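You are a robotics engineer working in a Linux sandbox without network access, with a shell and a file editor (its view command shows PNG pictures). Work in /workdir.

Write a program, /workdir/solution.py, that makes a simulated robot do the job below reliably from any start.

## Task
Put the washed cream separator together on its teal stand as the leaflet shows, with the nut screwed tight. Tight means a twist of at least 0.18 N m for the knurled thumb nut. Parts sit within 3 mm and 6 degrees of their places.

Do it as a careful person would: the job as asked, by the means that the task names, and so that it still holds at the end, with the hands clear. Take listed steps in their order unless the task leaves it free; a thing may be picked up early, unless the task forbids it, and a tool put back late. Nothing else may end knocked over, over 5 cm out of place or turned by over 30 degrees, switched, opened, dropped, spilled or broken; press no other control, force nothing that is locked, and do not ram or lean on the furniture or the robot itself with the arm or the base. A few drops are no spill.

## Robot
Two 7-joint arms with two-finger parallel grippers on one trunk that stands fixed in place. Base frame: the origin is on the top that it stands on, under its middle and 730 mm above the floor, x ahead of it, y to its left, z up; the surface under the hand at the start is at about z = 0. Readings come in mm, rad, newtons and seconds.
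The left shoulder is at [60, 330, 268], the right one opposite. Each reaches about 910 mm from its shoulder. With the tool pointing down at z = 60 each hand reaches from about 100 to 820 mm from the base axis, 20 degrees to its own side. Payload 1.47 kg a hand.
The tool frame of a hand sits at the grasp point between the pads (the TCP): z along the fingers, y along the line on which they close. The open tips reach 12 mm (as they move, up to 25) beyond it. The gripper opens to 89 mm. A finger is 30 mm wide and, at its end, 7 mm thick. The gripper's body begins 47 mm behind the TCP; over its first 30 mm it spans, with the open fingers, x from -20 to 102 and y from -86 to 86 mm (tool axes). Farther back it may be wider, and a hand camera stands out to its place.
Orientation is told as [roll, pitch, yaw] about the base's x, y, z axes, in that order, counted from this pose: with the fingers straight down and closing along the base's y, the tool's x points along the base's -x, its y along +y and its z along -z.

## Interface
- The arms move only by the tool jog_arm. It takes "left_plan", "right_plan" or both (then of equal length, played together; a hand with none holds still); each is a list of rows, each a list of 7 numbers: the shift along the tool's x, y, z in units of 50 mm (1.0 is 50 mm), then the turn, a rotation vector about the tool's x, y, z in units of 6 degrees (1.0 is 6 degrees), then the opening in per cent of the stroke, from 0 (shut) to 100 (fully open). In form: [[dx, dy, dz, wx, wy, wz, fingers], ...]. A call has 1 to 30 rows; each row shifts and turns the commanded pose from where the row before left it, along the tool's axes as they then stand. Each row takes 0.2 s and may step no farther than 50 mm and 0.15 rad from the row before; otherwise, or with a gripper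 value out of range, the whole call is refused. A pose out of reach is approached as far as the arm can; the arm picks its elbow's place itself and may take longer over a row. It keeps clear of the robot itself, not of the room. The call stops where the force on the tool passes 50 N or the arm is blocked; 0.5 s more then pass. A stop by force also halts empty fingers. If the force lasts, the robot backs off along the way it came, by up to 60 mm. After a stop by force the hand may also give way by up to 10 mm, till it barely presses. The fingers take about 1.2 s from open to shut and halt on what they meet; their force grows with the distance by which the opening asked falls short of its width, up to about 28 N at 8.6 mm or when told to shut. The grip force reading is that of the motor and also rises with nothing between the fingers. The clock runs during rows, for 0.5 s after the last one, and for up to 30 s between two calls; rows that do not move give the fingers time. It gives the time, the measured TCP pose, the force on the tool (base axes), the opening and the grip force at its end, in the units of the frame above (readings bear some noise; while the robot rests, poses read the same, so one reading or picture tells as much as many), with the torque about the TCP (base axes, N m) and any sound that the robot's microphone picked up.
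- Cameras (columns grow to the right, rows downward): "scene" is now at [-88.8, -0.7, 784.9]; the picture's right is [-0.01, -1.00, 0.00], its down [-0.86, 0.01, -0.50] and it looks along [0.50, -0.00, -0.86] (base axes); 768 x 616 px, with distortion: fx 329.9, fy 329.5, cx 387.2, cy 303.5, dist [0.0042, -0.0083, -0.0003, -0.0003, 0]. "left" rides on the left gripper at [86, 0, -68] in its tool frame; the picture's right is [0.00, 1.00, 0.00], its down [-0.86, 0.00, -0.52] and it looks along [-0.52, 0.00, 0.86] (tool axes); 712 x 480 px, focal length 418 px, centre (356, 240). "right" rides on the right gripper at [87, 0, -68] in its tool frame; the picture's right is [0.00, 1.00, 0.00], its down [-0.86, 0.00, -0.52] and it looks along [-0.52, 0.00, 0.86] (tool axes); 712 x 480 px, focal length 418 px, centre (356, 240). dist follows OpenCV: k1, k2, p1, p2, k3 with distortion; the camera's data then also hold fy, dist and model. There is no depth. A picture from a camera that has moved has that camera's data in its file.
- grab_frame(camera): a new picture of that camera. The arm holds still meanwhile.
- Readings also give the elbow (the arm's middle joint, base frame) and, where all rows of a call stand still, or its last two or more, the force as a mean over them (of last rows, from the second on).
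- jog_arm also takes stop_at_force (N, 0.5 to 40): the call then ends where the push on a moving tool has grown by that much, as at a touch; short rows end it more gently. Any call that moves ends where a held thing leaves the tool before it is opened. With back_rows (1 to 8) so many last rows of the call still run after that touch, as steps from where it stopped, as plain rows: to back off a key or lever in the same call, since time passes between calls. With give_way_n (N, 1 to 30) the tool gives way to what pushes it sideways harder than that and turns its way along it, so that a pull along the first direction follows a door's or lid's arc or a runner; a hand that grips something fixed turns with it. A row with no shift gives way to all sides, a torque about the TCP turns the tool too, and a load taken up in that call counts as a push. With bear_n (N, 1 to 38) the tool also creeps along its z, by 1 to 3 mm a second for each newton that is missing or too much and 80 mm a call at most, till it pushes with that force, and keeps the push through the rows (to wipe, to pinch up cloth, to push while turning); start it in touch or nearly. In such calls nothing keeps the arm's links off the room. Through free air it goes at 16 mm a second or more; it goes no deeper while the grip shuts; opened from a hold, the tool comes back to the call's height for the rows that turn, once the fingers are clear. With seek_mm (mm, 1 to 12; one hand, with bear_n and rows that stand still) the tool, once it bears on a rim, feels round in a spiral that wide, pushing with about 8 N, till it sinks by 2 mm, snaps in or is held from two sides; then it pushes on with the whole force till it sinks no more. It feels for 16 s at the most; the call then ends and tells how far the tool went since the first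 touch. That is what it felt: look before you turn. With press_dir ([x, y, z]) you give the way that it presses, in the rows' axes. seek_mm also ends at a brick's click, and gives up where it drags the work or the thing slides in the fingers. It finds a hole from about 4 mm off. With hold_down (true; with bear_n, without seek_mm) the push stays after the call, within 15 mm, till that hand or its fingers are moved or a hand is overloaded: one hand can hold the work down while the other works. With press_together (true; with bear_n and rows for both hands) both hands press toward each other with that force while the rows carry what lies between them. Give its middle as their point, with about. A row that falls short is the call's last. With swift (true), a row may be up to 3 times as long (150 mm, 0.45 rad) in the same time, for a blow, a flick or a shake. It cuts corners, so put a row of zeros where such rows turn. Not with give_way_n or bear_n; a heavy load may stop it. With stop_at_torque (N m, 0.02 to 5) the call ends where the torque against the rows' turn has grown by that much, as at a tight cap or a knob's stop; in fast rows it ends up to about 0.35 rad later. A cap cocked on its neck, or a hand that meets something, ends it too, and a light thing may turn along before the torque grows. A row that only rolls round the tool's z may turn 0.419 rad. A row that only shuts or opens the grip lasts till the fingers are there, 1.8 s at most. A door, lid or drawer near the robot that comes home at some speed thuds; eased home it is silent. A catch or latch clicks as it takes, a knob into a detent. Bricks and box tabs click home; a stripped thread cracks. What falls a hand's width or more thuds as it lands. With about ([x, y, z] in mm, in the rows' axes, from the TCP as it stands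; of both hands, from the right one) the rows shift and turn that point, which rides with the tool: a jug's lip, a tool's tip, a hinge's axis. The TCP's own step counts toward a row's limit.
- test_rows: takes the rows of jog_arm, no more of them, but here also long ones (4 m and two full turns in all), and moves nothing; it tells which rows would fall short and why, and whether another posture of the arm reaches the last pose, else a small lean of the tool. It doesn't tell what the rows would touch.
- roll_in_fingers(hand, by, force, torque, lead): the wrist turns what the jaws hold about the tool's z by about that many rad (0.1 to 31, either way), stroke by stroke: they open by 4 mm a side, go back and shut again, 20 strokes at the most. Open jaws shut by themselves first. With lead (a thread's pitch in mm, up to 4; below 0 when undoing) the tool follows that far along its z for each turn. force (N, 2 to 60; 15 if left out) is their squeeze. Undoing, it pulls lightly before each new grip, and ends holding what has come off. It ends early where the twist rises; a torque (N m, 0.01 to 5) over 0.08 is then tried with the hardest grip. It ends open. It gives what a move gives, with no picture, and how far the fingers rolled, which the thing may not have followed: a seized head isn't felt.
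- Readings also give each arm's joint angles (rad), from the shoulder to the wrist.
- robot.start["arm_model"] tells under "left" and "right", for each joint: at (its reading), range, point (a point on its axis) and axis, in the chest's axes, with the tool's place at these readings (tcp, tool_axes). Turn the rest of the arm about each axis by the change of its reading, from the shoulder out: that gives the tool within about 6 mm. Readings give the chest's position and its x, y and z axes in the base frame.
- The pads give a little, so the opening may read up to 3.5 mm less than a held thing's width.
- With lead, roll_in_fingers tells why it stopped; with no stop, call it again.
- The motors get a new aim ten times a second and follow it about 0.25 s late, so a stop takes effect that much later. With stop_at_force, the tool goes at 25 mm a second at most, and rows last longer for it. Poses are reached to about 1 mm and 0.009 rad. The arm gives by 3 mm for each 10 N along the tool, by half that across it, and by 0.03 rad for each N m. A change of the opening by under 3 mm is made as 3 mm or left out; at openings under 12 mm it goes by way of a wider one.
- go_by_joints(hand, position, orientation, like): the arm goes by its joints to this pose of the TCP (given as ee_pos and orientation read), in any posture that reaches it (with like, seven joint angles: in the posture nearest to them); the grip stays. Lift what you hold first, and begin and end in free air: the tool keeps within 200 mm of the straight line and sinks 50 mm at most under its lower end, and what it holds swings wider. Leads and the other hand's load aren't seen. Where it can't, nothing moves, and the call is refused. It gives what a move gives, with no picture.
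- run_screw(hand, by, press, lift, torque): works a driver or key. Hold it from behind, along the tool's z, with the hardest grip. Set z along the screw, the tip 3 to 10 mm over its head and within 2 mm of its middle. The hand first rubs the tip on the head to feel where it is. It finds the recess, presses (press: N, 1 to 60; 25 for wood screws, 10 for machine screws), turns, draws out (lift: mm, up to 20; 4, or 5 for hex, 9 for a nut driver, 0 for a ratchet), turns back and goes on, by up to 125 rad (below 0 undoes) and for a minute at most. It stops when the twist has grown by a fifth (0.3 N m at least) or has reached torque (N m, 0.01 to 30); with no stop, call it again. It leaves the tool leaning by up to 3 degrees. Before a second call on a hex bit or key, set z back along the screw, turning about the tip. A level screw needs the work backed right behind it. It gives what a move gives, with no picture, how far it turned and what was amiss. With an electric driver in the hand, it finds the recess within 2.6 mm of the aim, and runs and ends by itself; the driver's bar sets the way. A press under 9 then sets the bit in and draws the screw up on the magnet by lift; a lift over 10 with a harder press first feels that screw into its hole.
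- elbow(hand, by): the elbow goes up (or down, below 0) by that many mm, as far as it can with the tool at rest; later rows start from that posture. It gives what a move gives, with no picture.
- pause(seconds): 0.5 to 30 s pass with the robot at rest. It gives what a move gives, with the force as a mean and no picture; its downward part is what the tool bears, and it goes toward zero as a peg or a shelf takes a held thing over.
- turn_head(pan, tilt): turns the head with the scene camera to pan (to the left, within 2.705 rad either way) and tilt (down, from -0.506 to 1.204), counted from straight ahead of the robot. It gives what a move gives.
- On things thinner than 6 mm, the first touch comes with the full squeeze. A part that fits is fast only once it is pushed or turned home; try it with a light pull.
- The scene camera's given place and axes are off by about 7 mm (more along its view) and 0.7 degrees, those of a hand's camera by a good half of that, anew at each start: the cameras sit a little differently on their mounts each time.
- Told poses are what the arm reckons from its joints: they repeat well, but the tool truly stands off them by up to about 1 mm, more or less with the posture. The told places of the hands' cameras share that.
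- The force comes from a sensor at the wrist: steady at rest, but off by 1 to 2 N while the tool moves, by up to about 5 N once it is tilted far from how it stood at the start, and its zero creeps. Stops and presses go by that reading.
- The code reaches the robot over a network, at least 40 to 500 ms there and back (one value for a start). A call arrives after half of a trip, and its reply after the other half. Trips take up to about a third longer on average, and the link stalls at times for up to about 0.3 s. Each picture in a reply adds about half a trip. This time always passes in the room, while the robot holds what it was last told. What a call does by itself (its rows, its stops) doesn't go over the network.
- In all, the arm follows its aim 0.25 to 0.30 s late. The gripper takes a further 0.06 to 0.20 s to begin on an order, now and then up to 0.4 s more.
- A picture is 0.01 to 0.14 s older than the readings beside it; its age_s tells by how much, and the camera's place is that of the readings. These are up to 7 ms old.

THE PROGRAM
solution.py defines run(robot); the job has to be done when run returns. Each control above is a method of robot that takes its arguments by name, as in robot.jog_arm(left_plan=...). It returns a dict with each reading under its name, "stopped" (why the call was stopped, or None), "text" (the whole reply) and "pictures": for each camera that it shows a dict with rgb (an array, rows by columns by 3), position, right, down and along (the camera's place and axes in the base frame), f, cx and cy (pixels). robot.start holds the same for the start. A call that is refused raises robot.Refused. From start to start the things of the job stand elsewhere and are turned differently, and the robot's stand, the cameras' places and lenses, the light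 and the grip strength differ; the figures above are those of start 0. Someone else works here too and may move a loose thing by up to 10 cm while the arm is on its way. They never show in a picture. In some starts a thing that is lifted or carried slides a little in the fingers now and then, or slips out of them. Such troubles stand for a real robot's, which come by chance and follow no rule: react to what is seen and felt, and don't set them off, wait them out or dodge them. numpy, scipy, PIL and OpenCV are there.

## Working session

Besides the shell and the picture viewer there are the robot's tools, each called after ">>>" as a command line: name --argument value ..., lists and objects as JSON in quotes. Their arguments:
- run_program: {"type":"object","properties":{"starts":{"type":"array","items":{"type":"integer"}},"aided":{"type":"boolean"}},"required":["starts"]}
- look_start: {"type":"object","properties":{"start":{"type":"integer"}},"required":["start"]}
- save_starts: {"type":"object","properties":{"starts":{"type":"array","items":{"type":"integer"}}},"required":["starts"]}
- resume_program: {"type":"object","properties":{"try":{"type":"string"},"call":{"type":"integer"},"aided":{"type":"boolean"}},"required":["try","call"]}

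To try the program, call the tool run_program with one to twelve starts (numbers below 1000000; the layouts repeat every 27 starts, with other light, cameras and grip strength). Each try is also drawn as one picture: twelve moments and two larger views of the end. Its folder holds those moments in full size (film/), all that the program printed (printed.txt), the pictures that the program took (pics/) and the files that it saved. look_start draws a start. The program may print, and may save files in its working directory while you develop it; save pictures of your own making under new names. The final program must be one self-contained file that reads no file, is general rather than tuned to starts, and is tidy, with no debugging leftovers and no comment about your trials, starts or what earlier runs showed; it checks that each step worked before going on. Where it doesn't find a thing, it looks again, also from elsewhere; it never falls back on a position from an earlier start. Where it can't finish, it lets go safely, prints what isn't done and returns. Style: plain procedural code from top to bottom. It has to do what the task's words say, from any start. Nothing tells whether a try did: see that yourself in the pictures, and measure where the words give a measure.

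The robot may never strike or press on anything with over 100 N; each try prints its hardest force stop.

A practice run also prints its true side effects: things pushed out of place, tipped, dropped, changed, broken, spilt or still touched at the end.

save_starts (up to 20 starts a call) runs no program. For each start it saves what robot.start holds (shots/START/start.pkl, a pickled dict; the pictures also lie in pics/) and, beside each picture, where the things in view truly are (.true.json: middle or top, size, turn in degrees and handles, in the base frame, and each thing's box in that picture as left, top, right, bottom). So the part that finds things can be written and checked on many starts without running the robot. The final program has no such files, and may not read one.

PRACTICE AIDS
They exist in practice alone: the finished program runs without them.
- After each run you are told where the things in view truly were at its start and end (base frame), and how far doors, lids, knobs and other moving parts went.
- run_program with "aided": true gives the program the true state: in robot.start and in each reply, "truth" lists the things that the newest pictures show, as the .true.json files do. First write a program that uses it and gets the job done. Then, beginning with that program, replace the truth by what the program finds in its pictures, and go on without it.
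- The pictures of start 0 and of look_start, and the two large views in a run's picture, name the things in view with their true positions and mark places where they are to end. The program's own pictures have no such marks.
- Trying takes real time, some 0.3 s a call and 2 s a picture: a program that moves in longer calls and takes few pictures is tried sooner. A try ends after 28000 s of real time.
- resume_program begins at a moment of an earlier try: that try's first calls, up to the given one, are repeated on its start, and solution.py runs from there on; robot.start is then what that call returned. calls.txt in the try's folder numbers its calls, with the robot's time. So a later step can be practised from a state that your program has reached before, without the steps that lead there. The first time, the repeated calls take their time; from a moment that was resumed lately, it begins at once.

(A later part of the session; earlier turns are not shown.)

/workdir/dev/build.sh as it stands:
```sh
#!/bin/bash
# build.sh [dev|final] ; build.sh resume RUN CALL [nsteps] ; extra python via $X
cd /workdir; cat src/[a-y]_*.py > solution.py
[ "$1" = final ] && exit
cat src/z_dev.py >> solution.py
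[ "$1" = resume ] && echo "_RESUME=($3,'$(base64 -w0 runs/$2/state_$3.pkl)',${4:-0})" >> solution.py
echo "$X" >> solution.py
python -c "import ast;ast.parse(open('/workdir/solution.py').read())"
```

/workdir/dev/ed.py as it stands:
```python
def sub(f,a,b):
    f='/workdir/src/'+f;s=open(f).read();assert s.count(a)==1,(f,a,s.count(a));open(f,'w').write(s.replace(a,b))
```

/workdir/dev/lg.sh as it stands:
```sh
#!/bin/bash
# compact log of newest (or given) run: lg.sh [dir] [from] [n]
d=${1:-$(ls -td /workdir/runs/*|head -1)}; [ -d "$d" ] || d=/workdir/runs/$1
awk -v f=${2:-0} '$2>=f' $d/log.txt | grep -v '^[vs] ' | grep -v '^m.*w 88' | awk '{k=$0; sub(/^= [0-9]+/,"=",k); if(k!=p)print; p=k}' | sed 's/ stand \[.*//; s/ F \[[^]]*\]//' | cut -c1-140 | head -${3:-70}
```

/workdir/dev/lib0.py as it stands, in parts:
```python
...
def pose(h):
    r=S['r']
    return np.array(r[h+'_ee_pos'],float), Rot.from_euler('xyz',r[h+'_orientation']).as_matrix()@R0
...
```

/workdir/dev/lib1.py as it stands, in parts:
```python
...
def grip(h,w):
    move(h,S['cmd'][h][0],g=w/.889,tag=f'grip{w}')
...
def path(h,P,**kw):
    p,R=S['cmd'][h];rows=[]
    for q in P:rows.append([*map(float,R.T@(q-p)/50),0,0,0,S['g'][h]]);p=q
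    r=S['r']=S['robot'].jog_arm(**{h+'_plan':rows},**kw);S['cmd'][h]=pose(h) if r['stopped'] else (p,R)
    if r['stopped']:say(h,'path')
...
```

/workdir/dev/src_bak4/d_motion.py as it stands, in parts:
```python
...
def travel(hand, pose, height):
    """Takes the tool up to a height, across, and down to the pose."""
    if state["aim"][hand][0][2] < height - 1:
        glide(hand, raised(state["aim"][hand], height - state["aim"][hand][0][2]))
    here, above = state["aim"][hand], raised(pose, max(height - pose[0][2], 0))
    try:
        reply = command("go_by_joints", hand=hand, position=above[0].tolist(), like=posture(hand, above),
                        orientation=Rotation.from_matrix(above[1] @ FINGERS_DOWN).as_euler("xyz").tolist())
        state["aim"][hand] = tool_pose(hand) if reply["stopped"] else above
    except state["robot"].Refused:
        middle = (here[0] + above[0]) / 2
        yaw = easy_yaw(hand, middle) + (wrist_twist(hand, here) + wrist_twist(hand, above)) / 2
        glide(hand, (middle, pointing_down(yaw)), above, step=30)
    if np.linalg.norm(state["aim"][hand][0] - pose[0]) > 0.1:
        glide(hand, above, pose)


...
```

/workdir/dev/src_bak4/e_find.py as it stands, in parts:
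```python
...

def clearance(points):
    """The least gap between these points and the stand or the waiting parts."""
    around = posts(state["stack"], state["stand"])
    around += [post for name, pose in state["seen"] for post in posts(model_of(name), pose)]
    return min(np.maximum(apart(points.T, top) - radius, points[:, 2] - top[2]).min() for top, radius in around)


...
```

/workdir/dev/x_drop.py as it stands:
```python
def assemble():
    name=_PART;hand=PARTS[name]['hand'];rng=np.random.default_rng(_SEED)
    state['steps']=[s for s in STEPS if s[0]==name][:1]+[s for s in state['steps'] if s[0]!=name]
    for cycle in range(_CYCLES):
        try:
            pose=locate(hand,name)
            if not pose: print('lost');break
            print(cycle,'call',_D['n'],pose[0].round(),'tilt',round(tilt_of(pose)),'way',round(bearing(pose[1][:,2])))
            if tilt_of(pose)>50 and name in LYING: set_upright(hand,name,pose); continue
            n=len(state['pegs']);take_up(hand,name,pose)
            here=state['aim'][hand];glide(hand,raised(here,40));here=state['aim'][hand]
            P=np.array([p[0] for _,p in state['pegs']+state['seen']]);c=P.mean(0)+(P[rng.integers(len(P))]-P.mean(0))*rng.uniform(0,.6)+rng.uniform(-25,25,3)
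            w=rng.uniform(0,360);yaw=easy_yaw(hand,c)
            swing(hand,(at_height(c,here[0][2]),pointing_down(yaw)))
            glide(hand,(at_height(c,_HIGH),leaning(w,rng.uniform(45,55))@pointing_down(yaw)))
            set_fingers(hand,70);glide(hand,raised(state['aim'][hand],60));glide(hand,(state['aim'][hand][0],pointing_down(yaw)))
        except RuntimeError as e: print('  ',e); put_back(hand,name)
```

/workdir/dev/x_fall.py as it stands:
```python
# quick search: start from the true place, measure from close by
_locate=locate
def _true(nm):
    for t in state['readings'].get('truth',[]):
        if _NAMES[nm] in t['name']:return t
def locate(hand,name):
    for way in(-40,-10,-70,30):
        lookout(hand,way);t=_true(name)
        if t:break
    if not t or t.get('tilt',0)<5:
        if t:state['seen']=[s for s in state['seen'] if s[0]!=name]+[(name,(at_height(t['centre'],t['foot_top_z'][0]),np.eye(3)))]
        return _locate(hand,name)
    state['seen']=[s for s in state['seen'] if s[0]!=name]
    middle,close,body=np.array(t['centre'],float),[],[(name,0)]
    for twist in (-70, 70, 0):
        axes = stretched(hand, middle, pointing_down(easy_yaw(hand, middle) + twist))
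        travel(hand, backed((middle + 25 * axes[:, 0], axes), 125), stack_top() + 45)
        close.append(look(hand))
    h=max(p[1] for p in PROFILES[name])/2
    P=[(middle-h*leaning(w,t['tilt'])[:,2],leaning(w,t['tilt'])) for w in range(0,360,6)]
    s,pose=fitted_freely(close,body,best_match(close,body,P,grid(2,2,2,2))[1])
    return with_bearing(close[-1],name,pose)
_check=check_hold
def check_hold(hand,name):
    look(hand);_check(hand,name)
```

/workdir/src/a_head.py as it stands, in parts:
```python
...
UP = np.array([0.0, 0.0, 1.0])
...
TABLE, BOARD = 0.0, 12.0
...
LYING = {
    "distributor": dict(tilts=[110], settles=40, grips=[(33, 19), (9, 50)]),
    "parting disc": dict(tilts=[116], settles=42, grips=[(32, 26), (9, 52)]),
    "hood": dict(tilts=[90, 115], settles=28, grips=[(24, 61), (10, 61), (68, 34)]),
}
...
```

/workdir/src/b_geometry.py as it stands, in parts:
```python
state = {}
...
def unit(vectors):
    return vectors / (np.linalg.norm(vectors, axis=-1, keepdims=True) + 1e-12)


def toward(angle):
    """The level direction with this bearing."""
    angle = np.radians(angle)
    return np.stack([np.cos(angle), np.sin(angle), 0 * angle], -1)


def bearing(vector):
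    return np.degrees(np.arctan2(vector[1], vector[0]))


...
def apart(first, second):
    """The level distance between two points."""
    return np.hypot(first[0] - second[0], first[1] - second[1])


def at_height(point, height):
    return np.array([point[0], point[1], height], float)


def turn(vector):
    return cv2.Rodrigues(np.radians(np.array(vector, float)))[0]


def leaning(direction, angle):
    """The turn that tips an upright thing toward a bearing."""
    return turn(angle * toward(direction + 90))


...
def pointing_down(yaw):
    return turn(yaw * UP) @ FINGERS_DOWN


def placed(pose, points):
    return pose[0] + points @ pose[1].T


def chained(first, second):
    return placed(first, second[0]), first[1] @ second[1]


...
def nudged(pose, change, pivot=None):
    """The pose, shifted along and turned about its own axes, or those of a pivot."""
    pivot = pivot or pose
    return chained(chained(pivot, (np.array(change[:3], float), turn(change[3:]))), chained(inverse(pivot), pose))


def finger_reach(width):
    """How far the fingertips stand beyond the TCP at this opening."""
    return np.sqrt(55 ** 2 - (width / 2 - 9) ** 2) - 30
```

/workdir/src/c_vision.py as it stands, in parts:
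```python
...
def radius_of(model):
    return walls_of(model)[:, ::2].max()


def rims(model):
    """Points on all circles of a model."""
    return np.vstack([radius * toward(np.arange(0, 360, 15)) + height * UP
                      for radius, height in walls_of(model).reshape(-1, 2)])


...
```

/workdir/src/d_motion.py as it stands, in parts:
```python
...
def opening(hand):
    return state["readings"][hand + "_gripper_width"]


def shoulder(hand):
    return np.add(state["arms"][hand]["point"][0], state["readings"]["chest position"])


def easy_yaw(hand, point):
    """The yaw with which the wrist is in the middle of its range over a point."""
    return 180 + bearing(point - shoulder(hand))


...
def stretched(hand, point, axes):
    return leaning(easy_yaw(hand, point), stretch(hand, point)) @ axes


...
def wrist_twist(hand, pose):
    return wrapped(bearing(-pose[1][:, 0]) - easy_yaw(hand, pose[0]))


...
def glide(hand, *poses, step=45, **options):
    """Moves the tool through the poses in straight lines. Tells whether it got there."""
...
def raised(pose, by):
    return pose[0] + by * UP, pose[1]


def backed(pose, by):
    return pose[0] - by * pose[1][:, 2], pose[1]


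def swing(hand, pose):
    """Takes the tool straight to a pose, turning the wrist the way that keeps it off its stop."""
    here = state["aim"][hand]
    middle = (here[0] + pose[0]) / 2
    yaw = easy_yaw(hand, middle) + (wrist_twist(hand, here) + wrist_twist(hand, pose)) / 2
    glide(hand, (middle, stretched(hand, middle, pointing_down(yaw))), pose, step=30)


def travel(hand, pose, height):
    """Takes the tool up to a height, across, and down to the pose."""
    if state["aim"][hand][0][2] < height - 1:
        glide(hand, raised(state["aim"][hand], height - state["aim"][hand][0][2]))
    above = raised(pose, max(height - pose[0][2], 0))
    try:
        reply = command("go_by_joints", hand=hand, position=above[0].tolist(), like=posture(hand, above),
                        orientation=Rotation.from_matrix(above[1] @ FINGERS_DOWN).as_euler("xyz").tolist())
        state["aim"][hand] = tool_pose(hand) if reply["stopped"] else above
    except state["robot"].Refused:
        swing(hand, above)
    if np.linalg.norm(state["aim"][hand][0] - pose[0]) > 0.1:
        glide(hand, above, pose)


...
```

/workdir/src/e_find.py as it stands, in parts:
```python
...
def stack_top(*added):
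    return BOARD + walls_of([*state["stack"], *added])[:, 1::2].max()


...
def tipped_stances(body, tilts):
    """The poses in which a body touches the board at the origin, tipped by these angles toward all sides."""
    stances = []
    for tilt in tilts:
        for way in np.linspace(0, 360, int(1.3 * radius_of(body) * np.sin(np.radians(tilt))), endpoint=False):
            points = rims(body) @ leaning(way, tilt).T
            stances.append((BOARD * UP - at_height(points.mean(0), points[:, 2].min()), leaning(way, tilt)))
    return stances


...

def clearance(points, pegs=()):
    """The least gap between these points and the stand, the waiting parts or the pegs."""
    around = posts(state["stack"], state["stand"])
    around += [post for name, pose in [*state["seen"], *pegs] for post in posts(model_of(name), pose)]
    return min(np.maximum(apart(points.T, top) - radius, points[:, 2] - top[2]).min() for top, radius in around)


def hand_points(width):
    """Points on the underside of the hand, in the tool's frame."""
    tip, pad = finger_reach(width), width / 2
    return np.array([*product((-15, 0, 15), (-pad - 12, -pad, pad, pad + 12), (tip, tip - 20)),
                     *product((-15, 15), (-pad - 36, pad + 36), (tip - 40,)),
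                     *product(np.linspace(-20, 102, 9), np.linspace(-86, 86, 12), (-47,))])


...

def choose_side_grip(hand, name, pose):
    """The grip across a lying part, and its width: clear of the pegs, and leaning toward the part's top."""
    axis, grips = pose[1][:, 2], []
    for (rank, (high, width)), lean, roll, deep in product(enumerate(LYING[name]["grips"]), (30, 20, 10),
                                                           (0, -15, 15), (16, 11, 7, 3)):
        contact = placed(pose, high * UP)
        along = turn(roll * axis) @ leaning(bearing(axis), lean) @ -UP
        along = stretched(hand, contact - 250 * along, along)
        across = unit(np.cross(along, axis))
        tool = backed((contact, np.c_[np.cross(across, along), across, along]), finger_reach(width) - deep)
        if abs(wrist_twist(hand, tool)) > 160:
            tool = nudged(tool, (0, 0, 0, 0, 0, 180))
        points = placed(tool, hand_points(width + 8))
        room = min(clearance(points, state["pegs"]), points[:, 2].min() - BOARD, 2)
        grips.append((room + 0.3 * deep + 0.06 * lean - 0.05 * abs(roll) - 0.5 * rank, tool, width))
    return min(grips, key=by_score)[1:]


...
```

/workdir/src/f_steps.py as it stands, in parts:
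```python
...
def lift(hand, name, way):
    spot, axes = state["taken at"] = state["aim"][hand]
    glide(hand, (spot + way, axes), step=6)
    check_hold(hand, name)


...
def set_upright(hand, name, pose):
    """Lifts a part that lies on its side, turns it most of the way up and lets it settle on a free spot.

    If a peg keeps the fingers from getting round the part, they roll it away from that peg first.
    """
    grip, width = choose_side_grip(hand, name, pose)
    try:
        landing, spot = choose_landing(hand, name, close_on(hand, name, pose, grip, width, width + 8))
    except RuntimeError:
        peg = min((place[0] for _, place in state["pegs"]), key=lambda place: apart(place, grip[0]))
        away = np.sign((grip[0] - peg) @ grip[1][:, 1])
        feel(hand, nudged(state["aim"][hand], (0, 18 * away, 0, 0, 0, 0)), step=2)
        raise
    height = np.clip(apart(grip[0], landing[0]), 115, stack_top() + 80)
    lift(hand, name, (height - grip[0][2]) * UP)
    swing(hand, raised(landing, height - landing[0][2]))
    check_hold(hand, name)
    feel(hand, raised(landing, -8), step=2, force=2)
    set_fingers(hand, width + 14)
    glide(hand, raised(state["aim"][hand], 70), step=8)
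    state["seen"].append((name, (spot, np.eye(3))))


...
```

```bash
cd /workdir && dev/lg.sh 052_start97 266 34; echo ...; dev/lg.sh 052_start97 345 42
```

```text
= 267 disc [560, -254, 29] z[-9, 68] t117 y172
f 271 fitted_freely 0.50 <553.7 -265.8 35.2 t63.4 y138.0>
x 271 choose_side_grip [<568.2 -236.8 42.4 t10.0 y-116.7> 26]
m 272 jog_ <584.2 -250.8 154.3 t0.0 y-171.5> w 34.00 0.00
m 273 jog_ <584.8 -250.6 223.7 t0.1 y-171.5> w 34.00 0.10
m 274 go_b <573.0 -227.3 224.0 t9.9 y-116.5> w 34.00 0.00
m 275 jog_ <573.0 -227.5 101.8 t9.9 y-116.7> w 34.00 0.00
m 276 jog_ <572.6 -227.4 101.7 t9.9 y-116.7> w 34.00 0.20
m 277 jog_ <568.5 -236.7 42.6 t9.9 y-116.7> w 34.00 0.00
m 278 jog_ <568.6 -237.0 42.7 t9.9 y-116.7> w 26.40 27.60
= 279 disc [560, -254, 29] z[-9, 68] t117 y171
x 279 choose_landing [<796.1 -308.6 64.6 t57.0 y148.6> [783.7, -300.18, 12.0]]
m 280 jog_ <568.6 -236.1 221.7 t9.8 y-116.7> w 26.40 28.20
m 281 jog_ <568.8 -234.9 240.4 t9.8 y-116.6> w 26.40 27.80
= 282 disc [560, -252, 227] z[189, 265] t117 y171
m 283 jog_ <797.5 -307.7 241.1 t57.0 y148.8> w 26.40 27.70
= 284 disc [801, -308, 217] z[180, 254] t50 y34
m 285 jog_ <796.9 -307.6 179.0 t56.9 y148.9> w 26.40 27.90
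m 286 jog_ <797.0 -307.0 118.5 t56.9 y148.9> w 26.40 28.30
t 287 jog_ <796.9 -307.6 65.2 t56.9 y148.9> w 26.40 28.20 stopped in row 28 (right hand): TOUCH
m 288 jog_ <796.9 -307.6 65.1 t56.9 y148.9> w 40.40 0.20
m 289 jog_ <796.3 -307.1 134.5 t56.9 y148.9> w 40.40 0.00
m 290 jog_ <796.8 -307.2 233.4 t56.8 y148.9> w 40.40 0.10
m 291 go_b <679.5 -287.1 340.9 t24.0 y-176.2> w 40.40 0.10
= 293 disc [779, -291, 27] z[12, 41] t0 y9
* 296 close_look <779.5 -292.5 12.0 t0.0 y0.0>
m 297 jog_ <761.7 -277.1 125.6 t13.6 y140.1> w 44.00 0.10
m 298 jog_ <764.9 -280.8 109.9 t13.5 y140.1> w 44.00 0.10
m 299 jog_ <776.2 -290.1 51.9 t13.6 y140.1> w 44.00 0.20
m 300 jog_ <776.0 -289.9 51.8 t13.6 y140.1> w 26.40 28.00
= 301 disc [779, -292, 27] z[12, 41] t0 y9
* 301 take_hold <-5.1 0.0 39.7 t13.6 y139.3>
m 302 jog_ <776.2 -290.0 83.3 t13.5 y140.1> w 26.40 27.90
= 303 disc [779, -292, 58] z[44, 73] t0 y9
...
= 345 disc [625, -312, 29] z[0, 58] t116 y-53
f 345 fitted_freely 0.48 <614.7 -320.5 35.1 t64.6 y96.0>
x 345 choose_side_grip [<622.1 -314.9 37.5 t10.0 y-143.0> 52]
m 346 jog_ <649.8 -311.4 153.9 t0.1 y-178.2> w 60.00 0.10
m 347 jog_ <630.6 -308.8 96.1 t10.1 y-142.8> w 60.00 0.10
m 348 jog_ <622.5 -315.3 40.5 t10.0 y-143.0> w 60.00 0.00
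t 349 jog_ <622.8 -315.2 36.3 t10.0 y-143.0> w 60.00 0.20 stopped in row 7 (right hand): TOUCH
m 350 jog_ <622.8 -314.9 37.3 t10.0 y-143.0> w 60.00 0.00
m 351 jog_ <623.2 -315.0 37.8 t9.9 y-143.0> w 51.60 27.40
= 352 disc [625, -312, 29] z[0, 59] t116 y-53
x 352 choose_landing [<832.1 -265.9 41.7 t57.0 y156.0> [821.65, -263.91, 12.0]]
m 353 jog_ <623.6 -313.7 216.4 t9.9 y-142.9> w 51.60 27.00
= 354 disc [626, -311, 208] z[179, 237] t116 y-53
m 355 jog_ <833.5 -266.0 215.7 t56.8 y155.7> w 51.60 27.40
= 356 disc [841, -268, 214] z[186, 243] t49 y-114
m 357 jog_ <833.5 -264.8 156.5 t56.8 y155.8> w 51.60 26.80
m 358 jog_ <833.8 -264.8 95.8 t56.9 y155.8> w 51.60 27.50
t 359 jog_ <833.5 -264.9 53.5 t56.8 y155.8> w 51.60 27.40 stopped in row 22 (right hand): TOUCH
m 360 jog_ <833.6 -265.3 53.5 t56.8 y155.8> w 66.40 0.10
m 361 jog_ <833.2 -265.0 123.4 t56.8 y155.8> w 66.40 0.00
m 362 jog_ <833.2 -265.0 233.8 t56.8 y155.8> w 66.40 0.10
m 363 go_b <679.4 -288.2 340.6 t23.9 y-176.2> w 66.40 0.20
= 365 disc [860, -263, 29] z[-9, 68] t117 y-113
f 376 fitted_freely 0.60 <851.1 -256.2 35.3 t62.7 y-104.8>
x 376 choose_side_grip [<853.9 -266.5 45.3 t22.5 y129.6> 52]
m 377 jog_ <813.8 -267.6 148.3 t32.3 y-175.0> w 60.00 0.10
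m 378 jog_ <813.6 -267.3 224.5 t32.3 y-175.0> w 60.00 0.10
! 379 REFUSED go_by_joints it found no way there; nothing moved [841.43 -285.81 224.00]
! 380 jog_ <833.7 -281.3 224.2 t20.1 y141.5> w 60.00 0.00 right hand out of reach, approached as far as the arm can: row 7 (row 7: the arm i
! 381 jog_ <832.6 -281.5 223.2 t19.9 y140.9> w 60.00 0.10 right hand out of reach, approached as far as the arm can: row 1 (row 1: the arm i
! 382 jog_ <835.3 -283.3 161.4 t20.6 y135.2> w 60.00 0.00 right hand out of reach, approached as far as the arm can: row 4 (row 4: the arm i
! 383 jog_ <837.5 -280.8 141.3 t20.8 y134.2> w 60.00 0.20 right hand out of reach, approached as far as the arm can: row 6 (row 6: the arm i
m 384 jog_ <838.4 -275.1 113.3 t21.4 y133.1> w 60.00 0.00
m 385 jog_ <838.2 -272.3 85.3 t21.7 y131.8> w 60.00 0.10
t 386 jog_ <838.8 -270.2 62.5 t22.1 y130.5> w 60.00 0.30 stopped in row 28 (right hand): TOUCH
m 387 jog_ <838.3 -270.2 62.9 t22.0 y130.6> w 60.00 0.50
! 388 jog_ <838.3 -269.1 62.9 t22.0 y130.6> w 60.00 0.20 right hand out of reach, approached as far as the arm can: row 2 (row 2: the arm is
m 389 jog_ <838.3 -269.2 62.6 t22.0 y130.6> w 69.20 0.10
m 390 jog_ <837.7 -269.0 88.0 t22.0 y130.5> w 69.20 0.10
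! 390 put_back
! 391 jog_ <836.5 -269.2 110.6 t22.2 y130.5> w 69.20 0.00 right hand out of reach, approached as far as the arm can: row 1 (row 1: the arm i
m 392 go_b <680.2 -288.1 339.8 t23.8 y-176.1> w 69.20 0.00
```

```bash
cd /workdir && cat > dev/t.py <<'E'
import sys;sys.path.insert(0,'dev')
from ed import sub
s=open('src/e_find.py').read()
s=s[:s.index('def choose_side_grip')]+'''def overreach(hand, tool):
    """By how much the wrist would be too far from the shoulder."""
    return max(apart(backed(tool, 250)[0], shoulder(hand)) - 680, 0)


def choose_side_grip(hand, name, pose):
    """The grip across a lying part, and its width: clear of the pegs, deep, and leaning toward the part's top."""
    axis, grips = pose[1][:, 2], []
    for (rank, (high, width)), lean, roll, deep in product(enumerate(LYING[name]["grips"]), range(-30, 31, 10),
                                                           range(-30, 31, 15), (3, 7, 11, 16)):
        along = turn(roll * axis) @ leaning(bearing(axis), lean) @ -UP
        across = unit(np.cross(along, axis))
        tool = placed(pose, high * UP), np.c_[np.cross(across, along), across, along]
        tool = nudged(tool, (0, 0, deep - finger_reach(width), 0, 0, 180 * (abs(wrist_twist(hand, tool)) > 160)))
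        points = placed(tool, hand_points(width + 8))
        room = min(clearance(points, state["pegs"]), points[:, 2].min() - BOARD, 2)
        merit = room + np.sqrt(deep) + 0.06 * lean - 0.05 * abs(roll) - rank - overreach(hand, tool)
        grips.append((merit, tool, width))
    return min(grips, key=by_score)[1:]


def choose_landing(hand, name, hold):
    """The tool pose that sets a part, held from the side, on a free spot, tipped to settle on its foot, and that spot.

    The spot and the wrist stay among the things on the board.
    """
    body, axis, landings = placed(hold, rims([(name, 0)])), hold[1][:, 2], []
    lean = np.degrees(np.arctan2(axis[0], -axis[2]))
    lean = np.sign(lean) * np.clip(abs(lean) - LYING[name]["settles"], 0, 57)
    bulk = np.vstack([body, hand_points(opening(hand) + 14)])
    places = np.array([at_height(pose[0], BOARD) for _, pose in state["seen"] + state["pegs"]])
    for pair, way in product(combinations(places, 2), range(0, 360, 20)):
        spot, axes = np.mean(pair, 0), leaning(way, -lean) @ pointing_down(way + 180)
        foot = chained((np.zeros(3), axes), hold)
        lowest = min(body @ axes.T, key=lambda point: point[2])
        tool = spot + radius_of([(name, 0)]) * toward(bearing(foot[1][:, 2])) - lowest, axes
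        room = clearance(np.vstack([placed(tool, bulk), spot + 40 * toward(np.arange(0, 360, 20))]), state["pegs"])
        stray = max(apart(places.T, backed(tool, 250)[0]).min() - 70, 0)
        twist = abs(wrist_twist(hand, tool))
        landings.append((min(room, 15) - stray - overreach(hand, tool) - max(0.02 * twist, twist - 150), tool, spot))
    return min(landings, key=by_score)[1:]
'''
s=s.replace('''        foot = chained((np.zeros(3), axes), hold)
''','').replace('toward(bearing(foot[1][:, 2]))','toward(bearing(axes @ axis))')
open('src/e_find.py','w').write(s)
sub('e_find.py','''    """Points on the underside of the hand, in the tool's frame."""''','''    """Points on the fingers, the palm and the wrist, in the tool's frame."""''')
sub('e_find.py','''np.linspace(-86, 86, 12), (-47,))])''','''np.linspace(-86, 86, 12), (-47,)),
                     *product((-45, 0, 45), (-45, 0, 45), range(-250, -90, 30))])''')
sub('f_steps.py','''    height = np.clip(apart(grip[0], landing[0]), 115, stack_top() + 80)
    lift(hand, name, (height - grip[0][2]) * UP)
    swing(hand, raised(landing, height - landing[0][2]))
''','''    lift(hand, name, 45 * UP)
    travel(hand, raised(landing, 50), stack_top() + 70)
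''')
sub('d_motion.py','''def swing(hand, pose):
    """Takes the tool straight to a pose, turning the wrist the way that keeps it off its stop."""
    here = state["aim"][hand]
    middle = (here[0] + pose[0]) / 2
    yaw = easy_yaw(hand, middle) + (wrist_twist(hand, here) + wrist_twist(hand, pose)) / 2
    glide(hand, (middle, stretched(hand, middle, pointing_down(yaw))), pose, step=30)


''','')
sub('d_motion.py','''    above = raised(pose, max''','''    here, above = state["aim"][hand], raised(pose, max''')
sub('d_motion.py','''        swing(hand, above)
''','''        middle = (here[0] + above[0]) / 2
        yaw = easy_yaw(hand, middle) + (wrist_twist(hand, here) + wrist_twist(hand, above)) / 2
        glide(hand, (middle, stretched(hand, middle, pointing_down(yaw))), above, step=30)
''')
sub('a_head.py','settles=42','settles=48')
E
python dev/t.py; sed -i 's/swing(hand,(at_height(c,here\[0\]\[2\]),pointing_down(yaw)))/glide(hand,(at_height(c,here[0][2]),pointing_down(yaw)))/' dev/x_drop.py
X="_YAW=133.7;_PART='parting disc';_SEED=1;_CYCLES=18;_HIGH=105
$(cat dev/x_fall.py dev/x_drop.py)" dev/build.sh resume 049_start97 257
```

```text
(no output)
```

>>> resume_program --try "049_start97" --call 257 --aided true

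```text
start 97: the program ran to its end; ended at 892 s after 313 calls; force stops 0; side effects: none; picture: runs/053_start97/film.png
truly, at the start (base frame, mm): separator stand middle [457.0, -101.0, 96.0], turned 134.0 degrees; rubber bowl seal middle [669.0, -106.0, 28.0], turned 134.0 degrees; milk distributor middle [730.0, -170.0, 35.0], turned 134.0 degrees; cone disc middle [791.0, -233.0, 36.0], turned 134.0 degrees; cone disc middle [851.0, -297.0, 36.0], turned 134.0 degrees; cone disc middle [593.0, -179.0, 36.0], turned 134.0 degrees; cone disc middle [654.0, -242.0, 36.0], turned 134.0 degrees; cone disc middle [715.0, -306.0, 36.0], turned 134.0 degrees; cone disc middle [517.0, -251.0, 36.0], turned 134.0 degrees; cone disc middle [578.0, -315.0, 36.0], turned 134.0 degrees; cone disc middle [639.0, -378.0, 36.0], turned 134.0 degrees; brass parting disc middle [699.0, -442.0, 44.0], turned 134.0 degrees; bowl hood middle [775.0, -370.0, 45.0], turned 134.0 degrees; skim milk pan middle [290.0, -5.0, 41.0], turned -46.0 degrees; cream pan middle [408.0, 89.0, 30.0], turned -26.0 degrees; float chamber middle [297.0, 285.0, 32.0], turned 134.0 degrees
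truly, at the end (base frame, mm): separator stand middle [457.0, -101.0, 96.0], turned 134.0 degrees; rubber bowl seal middle [457.0, -101.0, 102.0], turned -162.0 degrees; milk distributor middle [457.0, -101.0, 126.0], turned 134.0 degrees; cone disc middle [457.0, -100.0, 135.0], turned 133.0 degrees; brass parting disc middle [655.0, -289.0, 27.0], turned -169.0 degrees; bowl hood middle [775.0, -370.0, 45.0], turned 134.0 degrees; skim milk pan middle [290.0, -5.0, 41.0], turned -46.0 degrees; cream pan middle [408.0, 89.0, 30.0], turned -26.0 degrees; float chamber middle [297.0, 285.0, 32.0], turned 134.0 degrees; milk float middle [528.0, 71.0, 20.0], turned 134.0 degrees; milk tank middle [177.0, 150.0, 53.0], turned 134.0 degrees; tank stopper middle [383.0, 208.0, 58.0], turned -136.0 degrees; knurled thumb nut middle [594.0, -12.0, 18.0], turned 134.0 degrees; separator board middle [490.0, -70.0, 24.0], turned 134.0 degrees; separator leaflet middle [400.0, -519.0, 133.0], turned 146.0 degrees
0 call 271 [ 553. -266.   35.] tilt 117 way 64
1 call 296 [ 721. -169.   12.] tilt 0 way 0
2 call 316 [ 588. -226.   12.] tilt 0 way 0
   the fingers met something on the way to the parting disc
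3 call 329 [ 589. -226.   12.] tilt 0 way 0
   the fingers met something on the way to the parting disc
4 call 342 [ 588. -226.   12.] tilt 0 way 0
5 call 371 [ 626. -294.   41.] tilt 179 way -81
6 call 403 [ 746. -191.   36.] tilt 117 way -62
7 call 427 [ 728. -173.   12.] tilt 0 way 0
8 call 447 [ 656. -290.   12.] tilt 0 way 0
   the fingers met something on the way to the parting disc
9 call 460 [ 655. -290.   12.] tilt 0 way 0
   the fingers met something on the way to the parting disc
10 call 473 [ 655. -290.   12.] tilt 0 way 0
   the fingers met something on the way to the parting disc
11 call 486 [ 655. -290.   12.] tilt 0 way 0
   the fingers met something on the way to the parting disc
12 call 499 [ 654. -290.   12.] tilt 0 way 0
   the fingers met something on the way to the parting disc
13 call 512 [ 655. -290.   12.] tilt 0 way 0
   the fingers met something on the way to the parting disc
14 call 525 [ 655. -290.   12.] tilt 0 way 0
   the fingers met something on the way to the parting disc
15 call 538 [ 655. -290.   12.] tilt 0 way 0
   the fingers met something on the way to the parting disc
16 call 551 [ 655. -290.   12.] tilt 0 way 0
   the fingers met something on the way to the parting disc
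17 call 564 [ 655. -290.   12.] tilt 0 way 0
   the fingers met something on the way to the parting disc
```

```bash
cd /workdir && cat > dev/t.py <<'E'
import sys;sys.path.insert(0,'dev')
from ed import sub
sub('e_find.py','def clearance(points, pegs=()):','def clearance(points):')
sub('e_find.py','[*state["seen"], *pegs]','state["seen"] + state["pegs"]')
sub('e_find.py','clearance(points, state["pegs"])','clearance(points)')
sub('e_find.py',''']), state["pegs"])''',''']))''')
sub('e_find.py','int(1.3 * radius_of(body) * np.sin(np.radians(tilt))), endpoint','int(1.3 * radius_of(body) * np.sin(np.radians(tilt))) + 1, endpoint')
sub('a_head.py','tilts=[110]','tilts=[110, 180]')
sub('a_head.py','tilts=[116]','tilts=[116, 180]')
sub('a_head.py','tilts=[90, 115]','tilts=[90, 115, 180]')
E
python dev/t.py; ls runs/049_start97/state*
X="_YAW=133.7;_PART='parting disc';_SEED=2;_CYCLES=14;_HIGH=105
$(cat dev/x_fall.py dev/x_drop.py)" dev/build.sh resume 049_start97 257
```

```text
runs/049_start97/state_104.pkl
runs/049_start97/state_124.pkl
runs/049_start97/state_144.pkl
runs/049_start97/state_164.pkl
runs/049_start97/state_184.pkl
runs/049_start97/state_20.pkl
runs/049_start97/state_204.pkl
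runs/049_start97/state_224.pkl
runs/049_start97/state_244.pkl
runs/049_start97/state_257.pkl
runs/049_start97/state_61.pkl
runs/049_start97/state_84.pkl
```

>>> resume_program --try "049_start97" --call 257 --aided true

```text
start 97: the program ran to its end; ended at 1062 s after 392 calls; force stops 0; side effects: sp parting on the floor; picture: runs/054_start97/film.png
truly, at the start (base frame, mm): separator stand middle [457.0, -101.0, 96.0], turned 134.0 degrees; rubber bowl seal middle [669.0, -106.0, 28.0], turned 134.0 degrees; milk distributor middle [730.0, -170.0, 35.0], turned 134.0 degrees; cone disc middle [791.0, -233.0, 36.0], turned 134.0 degrees; cone disc middle [851.0, -297.0, 36.0], turned 134.0 degrees; cone disc middle [593.0, -179.0, 36.0], turned 134.0 degrees; cone disc middle [654.0, -242.0, 36.0], turned 134.0 degrees; cone disc middle [715.0, -306.0, 36.0], turned 134.0 degrees; cone disc middle [517.0, -251.0, 36.0], turned 134.0 degrees; cone disc middle [578.0, -315.0, 36.0], turned 134.0 degrees; cone disc middle [639.0, -378.0, 36.0], turned 134.0 degrees; brass parting disc middle [699.0, -442.0, 44.0], turned 134.0 degrees; bowl hood middle [775.0, -370.0, 45.0], turned 134.0 degrees; skim milk pan middle [290.0, -5.0, 41.0], turned -46.0 degrees; cream pan middle [408.0, 89.0, 30.0], turned -26.0 degrees; float chamber middle [297.0, 285.0, 32.0], turned 134.0 degrees
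truly, at the end (base frame, mm): separator stand middle [457.0, -101.0, 96.0], turned 134.0 degrees; rubber bowl seal middle [457.0, -101.0, 102.0], turned -162.0 degrees; milk distributor middle [457.0, -101.0, 126.0], turned 134.0 degrees; cone disc middle [456.0, -100.0, 135.0], turned 133.0 degrees; brass parting disc middle [1182.0, 1117.0, -712.0], turned -122.0 degrees; bowl hood middle [775.0, -370.0, 45.0], turned 134.0 degrees; skim milk pan middle [290.0, -5.0, 41.0], turned -46.0 degrees; cream pan middle [408.0, 89.0, 30.0], turned -26.0 degrees; float chamber middle [297.0, 285.0, 32.0], turned 134.0 degrees; milk float middle [528.0, 71.0, 20.0], turned 134.0 degrees; milk tank middle [177.0, 150.0, 53.0], turned 134.0 degrees; tank stopper middle [383.0, 208.0, 58.0], turned -136.0 degrees; knurled thumb nut middle [594.0, -12.0, 18.0], turned 134.0 degrees; separator board middle [490.0, -70.0, 24.0], turned 134.0 degrees
0 call 271 [ 554. -266.   35.] tilt 116 way 64
1 call 295 [ 728. -173.   12.] tilt 0 way 0
2 call 315 [ 703. -250.   12.] tilt 0 way 0
3 call 346 [ 647. -241.   32.] tilt 48 way 177
4 call 369 [ 705. -269.   12.] tilt 0 way 0
5 call 397 [ 707. -264.   41.] tilt 180 way -85
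6 call 430 [ 737. -172.   35.] tilt 118 way 3
7 call 462 [1198. 1109. -711.] tilt 104 way 162
   the fingers met something on the way to the parting disc
8 call 491 [1195. 1111. -709.] tilt 106 way 154
   the fingers met something on the way to the parting disc
9 call 519 [1202. 1106. -706.] tilt 112 way 128
   the fingers met something on the way to the parting disc
10 call 548 [1192. 1110. -708.] tilt 119 way 162
   the fingers met something on the way to the parting disc
11 call 576 [1197. 1111. -713.] tilt 105 way 156
   the fingers met something on the way to the parting disc
12 call 606 [1193. 1113. -712.] tilt 114 way 154
   the fingers met something on the way to the parting disc
13 call 634 [1202. 1106. -706.] tilt 112 way 127
   the fingers met something on the way to the parting disc
```

```bash
cd /workdir && X="_YAW=136.7;_PART='hood';_SEED=3;_CYCLES=14;_HIGH=125
$(cat dev/x_fall.py dev/x_drop.py)" dev/build.sh resume 046_start85 277
```

```text
(no output)
```

>>> resume_program --try "046_start85" --call 277 --aided true

```text
start 85: the program ran to its end; ended at 1309 s after 419 calls; force stops 0; side effects: sp hood on the floor; picture: runs/055_start85/film.png
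truly, at the start (base frame, mm): separator stand middle [432.0, -62.0, 96.0], turned 137.0 degrees; rubber bowl seal middle [644.0, -56.0, 28.0], turned 137.0 degrees; milk distributor middle [708.0, -117.0, 35.0], turned 137.0 degrees; cone disc middle [772.0, -177.0, 36.0], turned 137.0 degrees; cone disc middle [836.0, -237.0, 36.0], turned 137.0 degrees; cone disc middle [571.0, -133.0, 36.0], turned 137.0 degrees; cone disc middle [636.0, -193.0, 36.0], turned 137.0 degrees; cone disc middle [700.0, -253.0, 36.0], turned 137.0 degrees; cone disc middle [499.0, -209.0, 36.0], turned 137.0 degrees; cone disc middle [563.0, -269.0, 36.0], turned 137.0 degrees; cone disc middle [627.0, -330.0, 36.0], turned 137.0 degrees; brass parting disc middle [691.0, -390.0, 44.0], turned 137.0 degrees; bowl hood middle [764.0, -314.0, 45.0], turned 137.0 degrees; skim milk pan middle [259.0, 24.0, 41.0], turned -43.0 degrees; cream pan middle [372.0, 125.0, 30.0], turned -23.0 degrees; float chamber middle [251.0, 314.0, 32.0], turned 137.0 degrees
truly, at the end (base frame, mm): separator stand middle [432.0, -62.0, 96.0], turned 137.0 degrees; rubber bowl seal middle [432.0, -62.0, 102.0], turned -169.0 degrees; cone disc middle [431.0, -62.0, 117.0], turned 140.0 degrees; cone disc middle [431.0, -62.0, 135.0], turned 137.0 degrees; cone disc middle [432.0, -63.0, 114.0], turned 141.0 degrees; cone disc middle [431.0, -62.0, 123.0], turned 136.0 degrees; cone disc middle [431.0, -63.0, 120.0], turned 136.0 degrees; cone disc middle [432.0, -63.0, 126.0], turned 137.0 degrees; cone disc middle [432.0, -63.0, 129.0], turned 140.0 degrees; cone disc middle [432.0, -62.0, 132.0], turned 136.0 degrees; brass parting disc middle [431.0, -62.0, 146.0], turned 137.0 degrees; bowl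 hood middle [906.0, 445.0, -701.0], turned -156.0 degrees; skim milk pan middle [259.0, 24.0, 41.0], turned -43.0 degrees; cream pan middle [372.0, 125.0, 30.0], turned -23.0 degrees; float chamber middle [251.0, 314.0, 32.0], turned 137.0 degrees; milk float middle [494.0, 113.0, 20.0], turned 137.0 degrees
0 call 291 [ 776. -264.   55.] tilt 116 way 94
1 call 316 [ 708. -111.   12.] tilt 0 way 0
2 call 336 [ 695. -250.   12.] tilt 0 way 0
3 call 356 [ 701. -182.   12.] tilt 0 way 0
4 call 385 [ 887.  464. -682.] tilt 115 way -49
   the fingers met something on the way to the hood
5 call 417 [ 888.  465. -685.] tilt 114 way -49
   the fingers met something on the way to the hood
6 call 448 [ 888.  465. -686.] tilt 115 way -49
   the fingers met something on the way to the hood
7 call 481 [ 888.  465. -686.] tilt 115 way -49
   the fingers met something on the way to the hood
8 call 512 [ 888.  465. -686.] tilt 114 way -49
   the fingers met something on the way to the hood
9 call 545 [ 888.  465. -686.] tilt 114 way -49
   the fingers met something on the way to the hood
10 call 578 [ 888.  464. -684.] tilt 114 way -49
   the fingers met something on the way to the hood
11 call 611 [ 888.  466. -689.] tilt 114 way -49
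   the fingers met something on the way to the hood
12 call 643 [ 888.  465. -686.] tilt 114 way -49
   the fingers met something on the way to the hood
13 call 678 [ 888.  464. -683.] tilt 115 way -49
   the fingers met something on the way to the hood
```

```bash
cd /workdir; dev/lg.sh 054_start97 397 52; sed -i "s/    if not t or t.get('tilt',0)<5:/    if t and t['centre'][2]<-50:return None\n&/" dev/x_fall.py
```

```text
= 397 disc [707, -263, 27] z[12, 41] t180 y-95
f 397 fitted_freely 0.65 <707.3 -263.7 41.4 t0.2 y36.0>
x 397 choose_side_grip [<707.3 -263.7 38.7 t0.0 y95.5> 52]
m 398 jog_ <731.4 -260.7 151.8 t0.2 y-174.1> w 60.00 0.10
m 399 jog_ <731.2 -260.6 223.9 t0.2 y-174.1> w 60.00 0.00
m 400 go_b <707.5 -264.1 224.1 t0.1 y95.5> w 60.00 0.00
m 401 jog_ <708.1 -263.7 99.3 t0.2 y95.5> w 60.00 0.00
m 402 jog_ <707.0 -263.8 99.1 t0.1 y95.5> w 60.00 0.10
m 403 jog_ <707.4 -263.8 38.2 t0.1 y95.5> w 60.00 0.00
m 404 jog_ <707.4 -263.8 38.4 t0.2 y95.5> w 51.20 27.50
= 405 disc [707, -263, 27] z[12, 41] t180 y-95
x 405 choose_landing [<743.4 -168.4 36.4 t57.0 y180.0> [730.46, -168.48, 12.0]]
m 406 jog_ <707.6 -263.7 82.6 t0.1 y95.5> w 51.20 27.60
= 407 disc [707, -263, 71] z[56, 85] t180 y-95
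m 408 jog_ <707.2 -263.5 247.0 t0.1 y95.6> w 51.20 26.90
! 409 REFUSED go_by_joints it found no way there; nothing moved [743.41 -168.38 249.00]
m 410 jog_ <743.7 -168.6 247.5 t57.0 y179.7> w 51.20 27.50
m 411 jog_ <742.9 -169.1 84.9 t57.1 y179.9> w 51.20 27.30
= 412 disc [752, -168, 78] z[45, 111] t123 y-19
t 413 jog_ <743.3 -169.0 38.3 t57.0 y179.8> w 51.20 27.50 stopped in row 25 (right hand): TOUCH
m 414 jog_ <743.3 -169.0 38.2 t57.0 y179.8> w 66.40 0.00
m 415 jog_ <742.9 -168.8 108.0 t57.0 y179.8> w 66.40 0.10
m 416 jog_ <742.6 -169.8 232.9 t56.9 y179.8> w 66.40 0.10
m 417 go_b <679.8 -288.3 340.8 t24.0 y-176.0> w 66.40 0.10
= 419 disc [748, -170, 29] z[-6, 65] t117 y-33
f 430 fitted_freely 0.58 <736.6 -171.9 35.1 t62.0 y18.3>
x 430 choose_side_grip [<743.5 -171.5 37.1 t10.0 y-177.2> 52]
m 431 jog_ <749.9 -170.0 156.5 t10.7 y-167.0> w 60.00 0.00
m 432 jog_ <732.8 -172.7 96.3 t10.2 y-177.3> w 60.00 0.00
m 433 jog_ <743.2 -172.4 40.1 t10.2 y-177.3> w 60.00 0.00
t 434 jog_ <743.1 -172.5 36.4 t10.1 y-177.2> w 60.00 0.30 stopped in row 7 (right hand): TOUCH
m 435 jog_ <742.9 -172.4 37.5 t10.2 y-177.2> w 60.00 0.10
m 436 jog_ <743.3 -172.0 38.2 t10.2 y-177.3> w 51.20 26.90
= 437 disc [749, -170, 29] z[-7, 66] t116 y-36
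x 437 choose_landing [<750.4 -165.1 43.4 t57.0 y180.0> [730.46, -168.48, 12.0]]
m 438 jog_ <743.6 -172.2 82.0 t10.2 y-177.3> w 51.20 27.20
= 439 disc [748, -171, 73] z[37, 110] t116 y-36
m 440 jog_ <742.9 -170.9 247.3 t10.1 y-177.3> w 51.20 26.70
m 441 go_b <750.6 -164.5 249.0 t56.6 y179.5> w 51.20 26.80
m 442 jog_ <751.3 -163.8 94.8 t57.3 y179.3> w 51.20 27.20
= 443 disc [760, -163, 92] z[56, 128] t70 y-133
t 444 jog_ <751.0 -164.7 43.2 t57.2 y179.5> w 51.20 27.40 stopped in row 27 (right hand): TOUCH
m 445 jog_ <750.9 -164.7 43.1 t57.2 y179.5> w 66.00 0.10
! 446 jog_ <750.8 -164.9 113.2 t57.1 y179.5> w 66.00 0.10 heard: thud, thud
m 447 jog_ <751.1 -164.8 234.3 t57.1 y179.5> w 66.00 0.00
m 448 go_b <680.0 -287.7 340.6 t23.9 y-175.9> w 66.00 0.10
= 450 disc [1182, 1117, -712] z[-751, -673] t115 y-122
! 451 REFUSED go_by_joints it found no way there; nothing moved [1159.78 1050.01 224.00]
! 452 jog_ <779.2 -7.8 314.2 t27.5 y-178.8> w 88.80 0.10 right hand out of reach, approached as far as the arm can: row 11 (row 11: the arm 
! 453 jog_ <779.5 -6.8 314.9 t27.7 y-178.8> w 88.80 0.10 right hand out of reach, approached as far as the arm can: row 1 (row 1: the arm is
= 454 disc [1182, 1117, -712] z[-751, -673] t115 y-122
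! 455 REFUSED go_by_joints it found no way there; nothing moved [1122.65 1078.80 224.00]
```

```bash
cd /workdir && cat > dev/t.py <<'E'
import sys;sys.path.insert(0,'dev')
from ed import sub
s=open('src/e_find.py').read()
s=s[:s.index('def choose_landing')]+'''def choose_landing(hand, name, hold):
    """The tool pose that sets a part, held from the side, on a free spot well inside the board, and that spot.

    The part is tipped so as to settle on its foot. If the hand can't lean that far, it is laid down for a new grip.
    """
    body, axis, landings = placed(hold, rims([(name, 0)])), hold[1][:, 2], []
    tilt = np.degrees(np.arctan2(axis[0], -axis[2]))
    left = LYING[name]["settles"] if abs(tilt) < LYING[name]["settles"] + 63 else LYING[name]["tilts"][-2]
    lean = np.sign(tilt) * min(abs(tilt) - left, 57)
    bulk = np.vstack([body, hand_points(opening(hand) + 14)])
    places = np.array([at_height(pose[0], BOARD) for _, pose in state["seen"] + state["pegs"]])
    for pair, way in product(combinations(places, 2), range(0, 360, 20)):
        spot, axes = np.mean(pair, 0), leaning(way, -lean) @ pointing_down(way + 180)
        ahead, lowest = toward(bearing(axes @ axis)), min(body @ axes.T, key=lambda point: point[2])
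        tool = spot + radius_of([(name, 0)]) * ahead - lowest, axes
        room = clearance(np.vstack([placed(tool, bulk), spot + 40 * toward(np.arange(0, 360, 20))]))
        stray = max(apart(places.T, backed(tool, 250)[0]).min() - 70, 0)
        strain = overreach(hand, tool) + max(abs(wrist_twist(hand, tool)) - 100, 0)
        merit = min(room, 8) - stray - strain - 0.03 * apart(spot + 80 * ahead, np.median(places, 0))
        landings.append((merit, tool, spot))
    return min(landings, key=by_score)[1:]
'''
open('src/e_find.py','w').write(s)
sub('e_find.py','shoulder(hand)) - 680, 0)','shoulder(hand)) - 705, 0)')
sub('e_find.py','0.06 * lean - 0.05 * abs(roll) - rank','0.1 * lean - 0.05 * abs(roll) - 2 * rank')
E
python dev/t.py
X="_YAW=133.7;_PART='parting disc';_SEED=2;_CYCLES=18;_HIGH=95
$(cat dev/x_fall.py dev/x_drop.py)" dev/build.sh resume 049_start97 257
```

```text
(no output)
```

>>> resume_program --try "049_start97" --call 257 --aided true

```text
start 97: the program ran to its end; ended at 1078 s after 444 calls; force stops 0; side effects: none; picture: runs/056_start97/film.png
truly, at the start (base frame, mm): separator stand middle [457.0, -101.0, 96.0], turned 134.0 degrees; rubber bowl seal middle [669.0, -106.0, 28.0], turned 134.0 degrees; milk distributor middle [730.0, -170.0, 35.0], turned 134.0 degrees; cone disc middle [791.0, -233.0, 36.0], turned 134.0 degrees; cone disc middle [851.0, -297.0, 36.0], turned 134.0 degrees; cone disc middle [593.0, -179.0, 36.0], turned 134.0 degrees; cone disc middle [654.0, -242.0, 36.0], turned 134.0 degrees; cone disc middle [715.0, -306.0, 36.0], turned 134.0 degrees; cone disc middle [517.0, -251.0, 36.0], turned 134.0 degrees; cone disc middle [578.0, -315.0, 36.0], turned 134.0 degrees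; cone disc middle [639.0, -378.0, 36.0], turned 134.0 degrees; brass parting disc middle [699.0, -442.0, 44.0], turned 134.0 degrees; bowl hood middle [775.0, -370.0, 45.0], turned 134.0 degrees; skim milk pan middle [290.0, -5.0, 41.0], turned -46.0 degrees; cream pan middle [408.0, 89.0, 30.0], turned -26.0 degrees; float chamber middle [297.0, 285.0, 32.0], turned 134.0 degrees
truly, at the end (base frame, mm): separator stand middle [457.0, -101.0, 96.0], turned 134.0 degrees; rubber bowl seal middle [457.0, -101.0, 102.0], turned -162.0 degrees; milk distributor middle [457.0, -101.0, 126.0], turned 134.0 degrees; cone disc middle [457.0, -100.0, 135.0], turned 133.0 degrees; brass parting disc middle [670.0, -251.0, 40.0], turned -38.0 degrees; bowl hood middle [775.0, -370.0, 45.0], turned 134.0 degrees; skim milk pan middle [290.0, -5.0, 41.0], turned -46.0 degrees; cream pan middle [408.0, 89.0, 30.0], turned -26.0 degrees; float chamber middle [297.0, 285.0, 32.0], turned 134.0 degrees; milk float middle [528.0, 71.0, 20.0], turned 134.0 degrees; milk tank middle [177.0, 150.0, 53.0], turned 134.0 degrees; tank stopper middle [383.0, 208.0, 58.0], turned -136.0 degrees; knurled thumb nut middle [594.0, -12.0, 18.0], turned 134.0 degrees; separator board middle [490.0, -70.0, 24.0], turned 134.0 degrees; separator leaflet middle [400.0, -519.0, 133.0], turned 146.0 degrees
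0 call 271 [ 554. -266.   35.] tilt 117 way 63
1 call 295 [ 644. -320.   12.] tilt 0 way 0
2 call 318 [ 718. -260.   12.] tilt 0 way 0
3 call 346 [ 546. -251.   35.] tilt 117 way 6
4 call 367 [ 732. -166.   12.] tilt 0 way 0
5 call 387 [ 683. -268.   12.] tilt 0 way 0
6 call 415 [ 674. -272.   25.] tilt 27 way -63
7 call 446 [ 712. -189.   35.] tilt 116 way -77
8 call 470 [ 648. -305.   12.] tilt 0 way 0
9 call 490 [ 615. -231.   12.] tilt 0 way 0
   the parting disc is not in the fingers
10 call 506 [ 615. -231.   12.] tilt 0 way 0
11 call 534 [ 761. -145.   36.] tilt 117 way -82
12 call 560 [ 640. -321.   12.] tilt 0 way 0
13 call 591 [ 661. -248.   31.] tilt 47 way -20
   the fingers met something on the way to the parting disc
14 call 616 [ 661. -248.   31.] tilt 47 way -20
   the fingers met something on the way to the parting disc
15 call 641 [ 661. -248.   31.] tilt 47 way -20
   the fingers met something on the way to the parting disc
16 call 666 [ 661. -248.   31.] tilt 47 way -20
   the fingers met something on the way to the parting disc
17 call 691 [ 661. -248.   32.] tilt 47 way -20
   the fingers met something on the way to the parting disc
```

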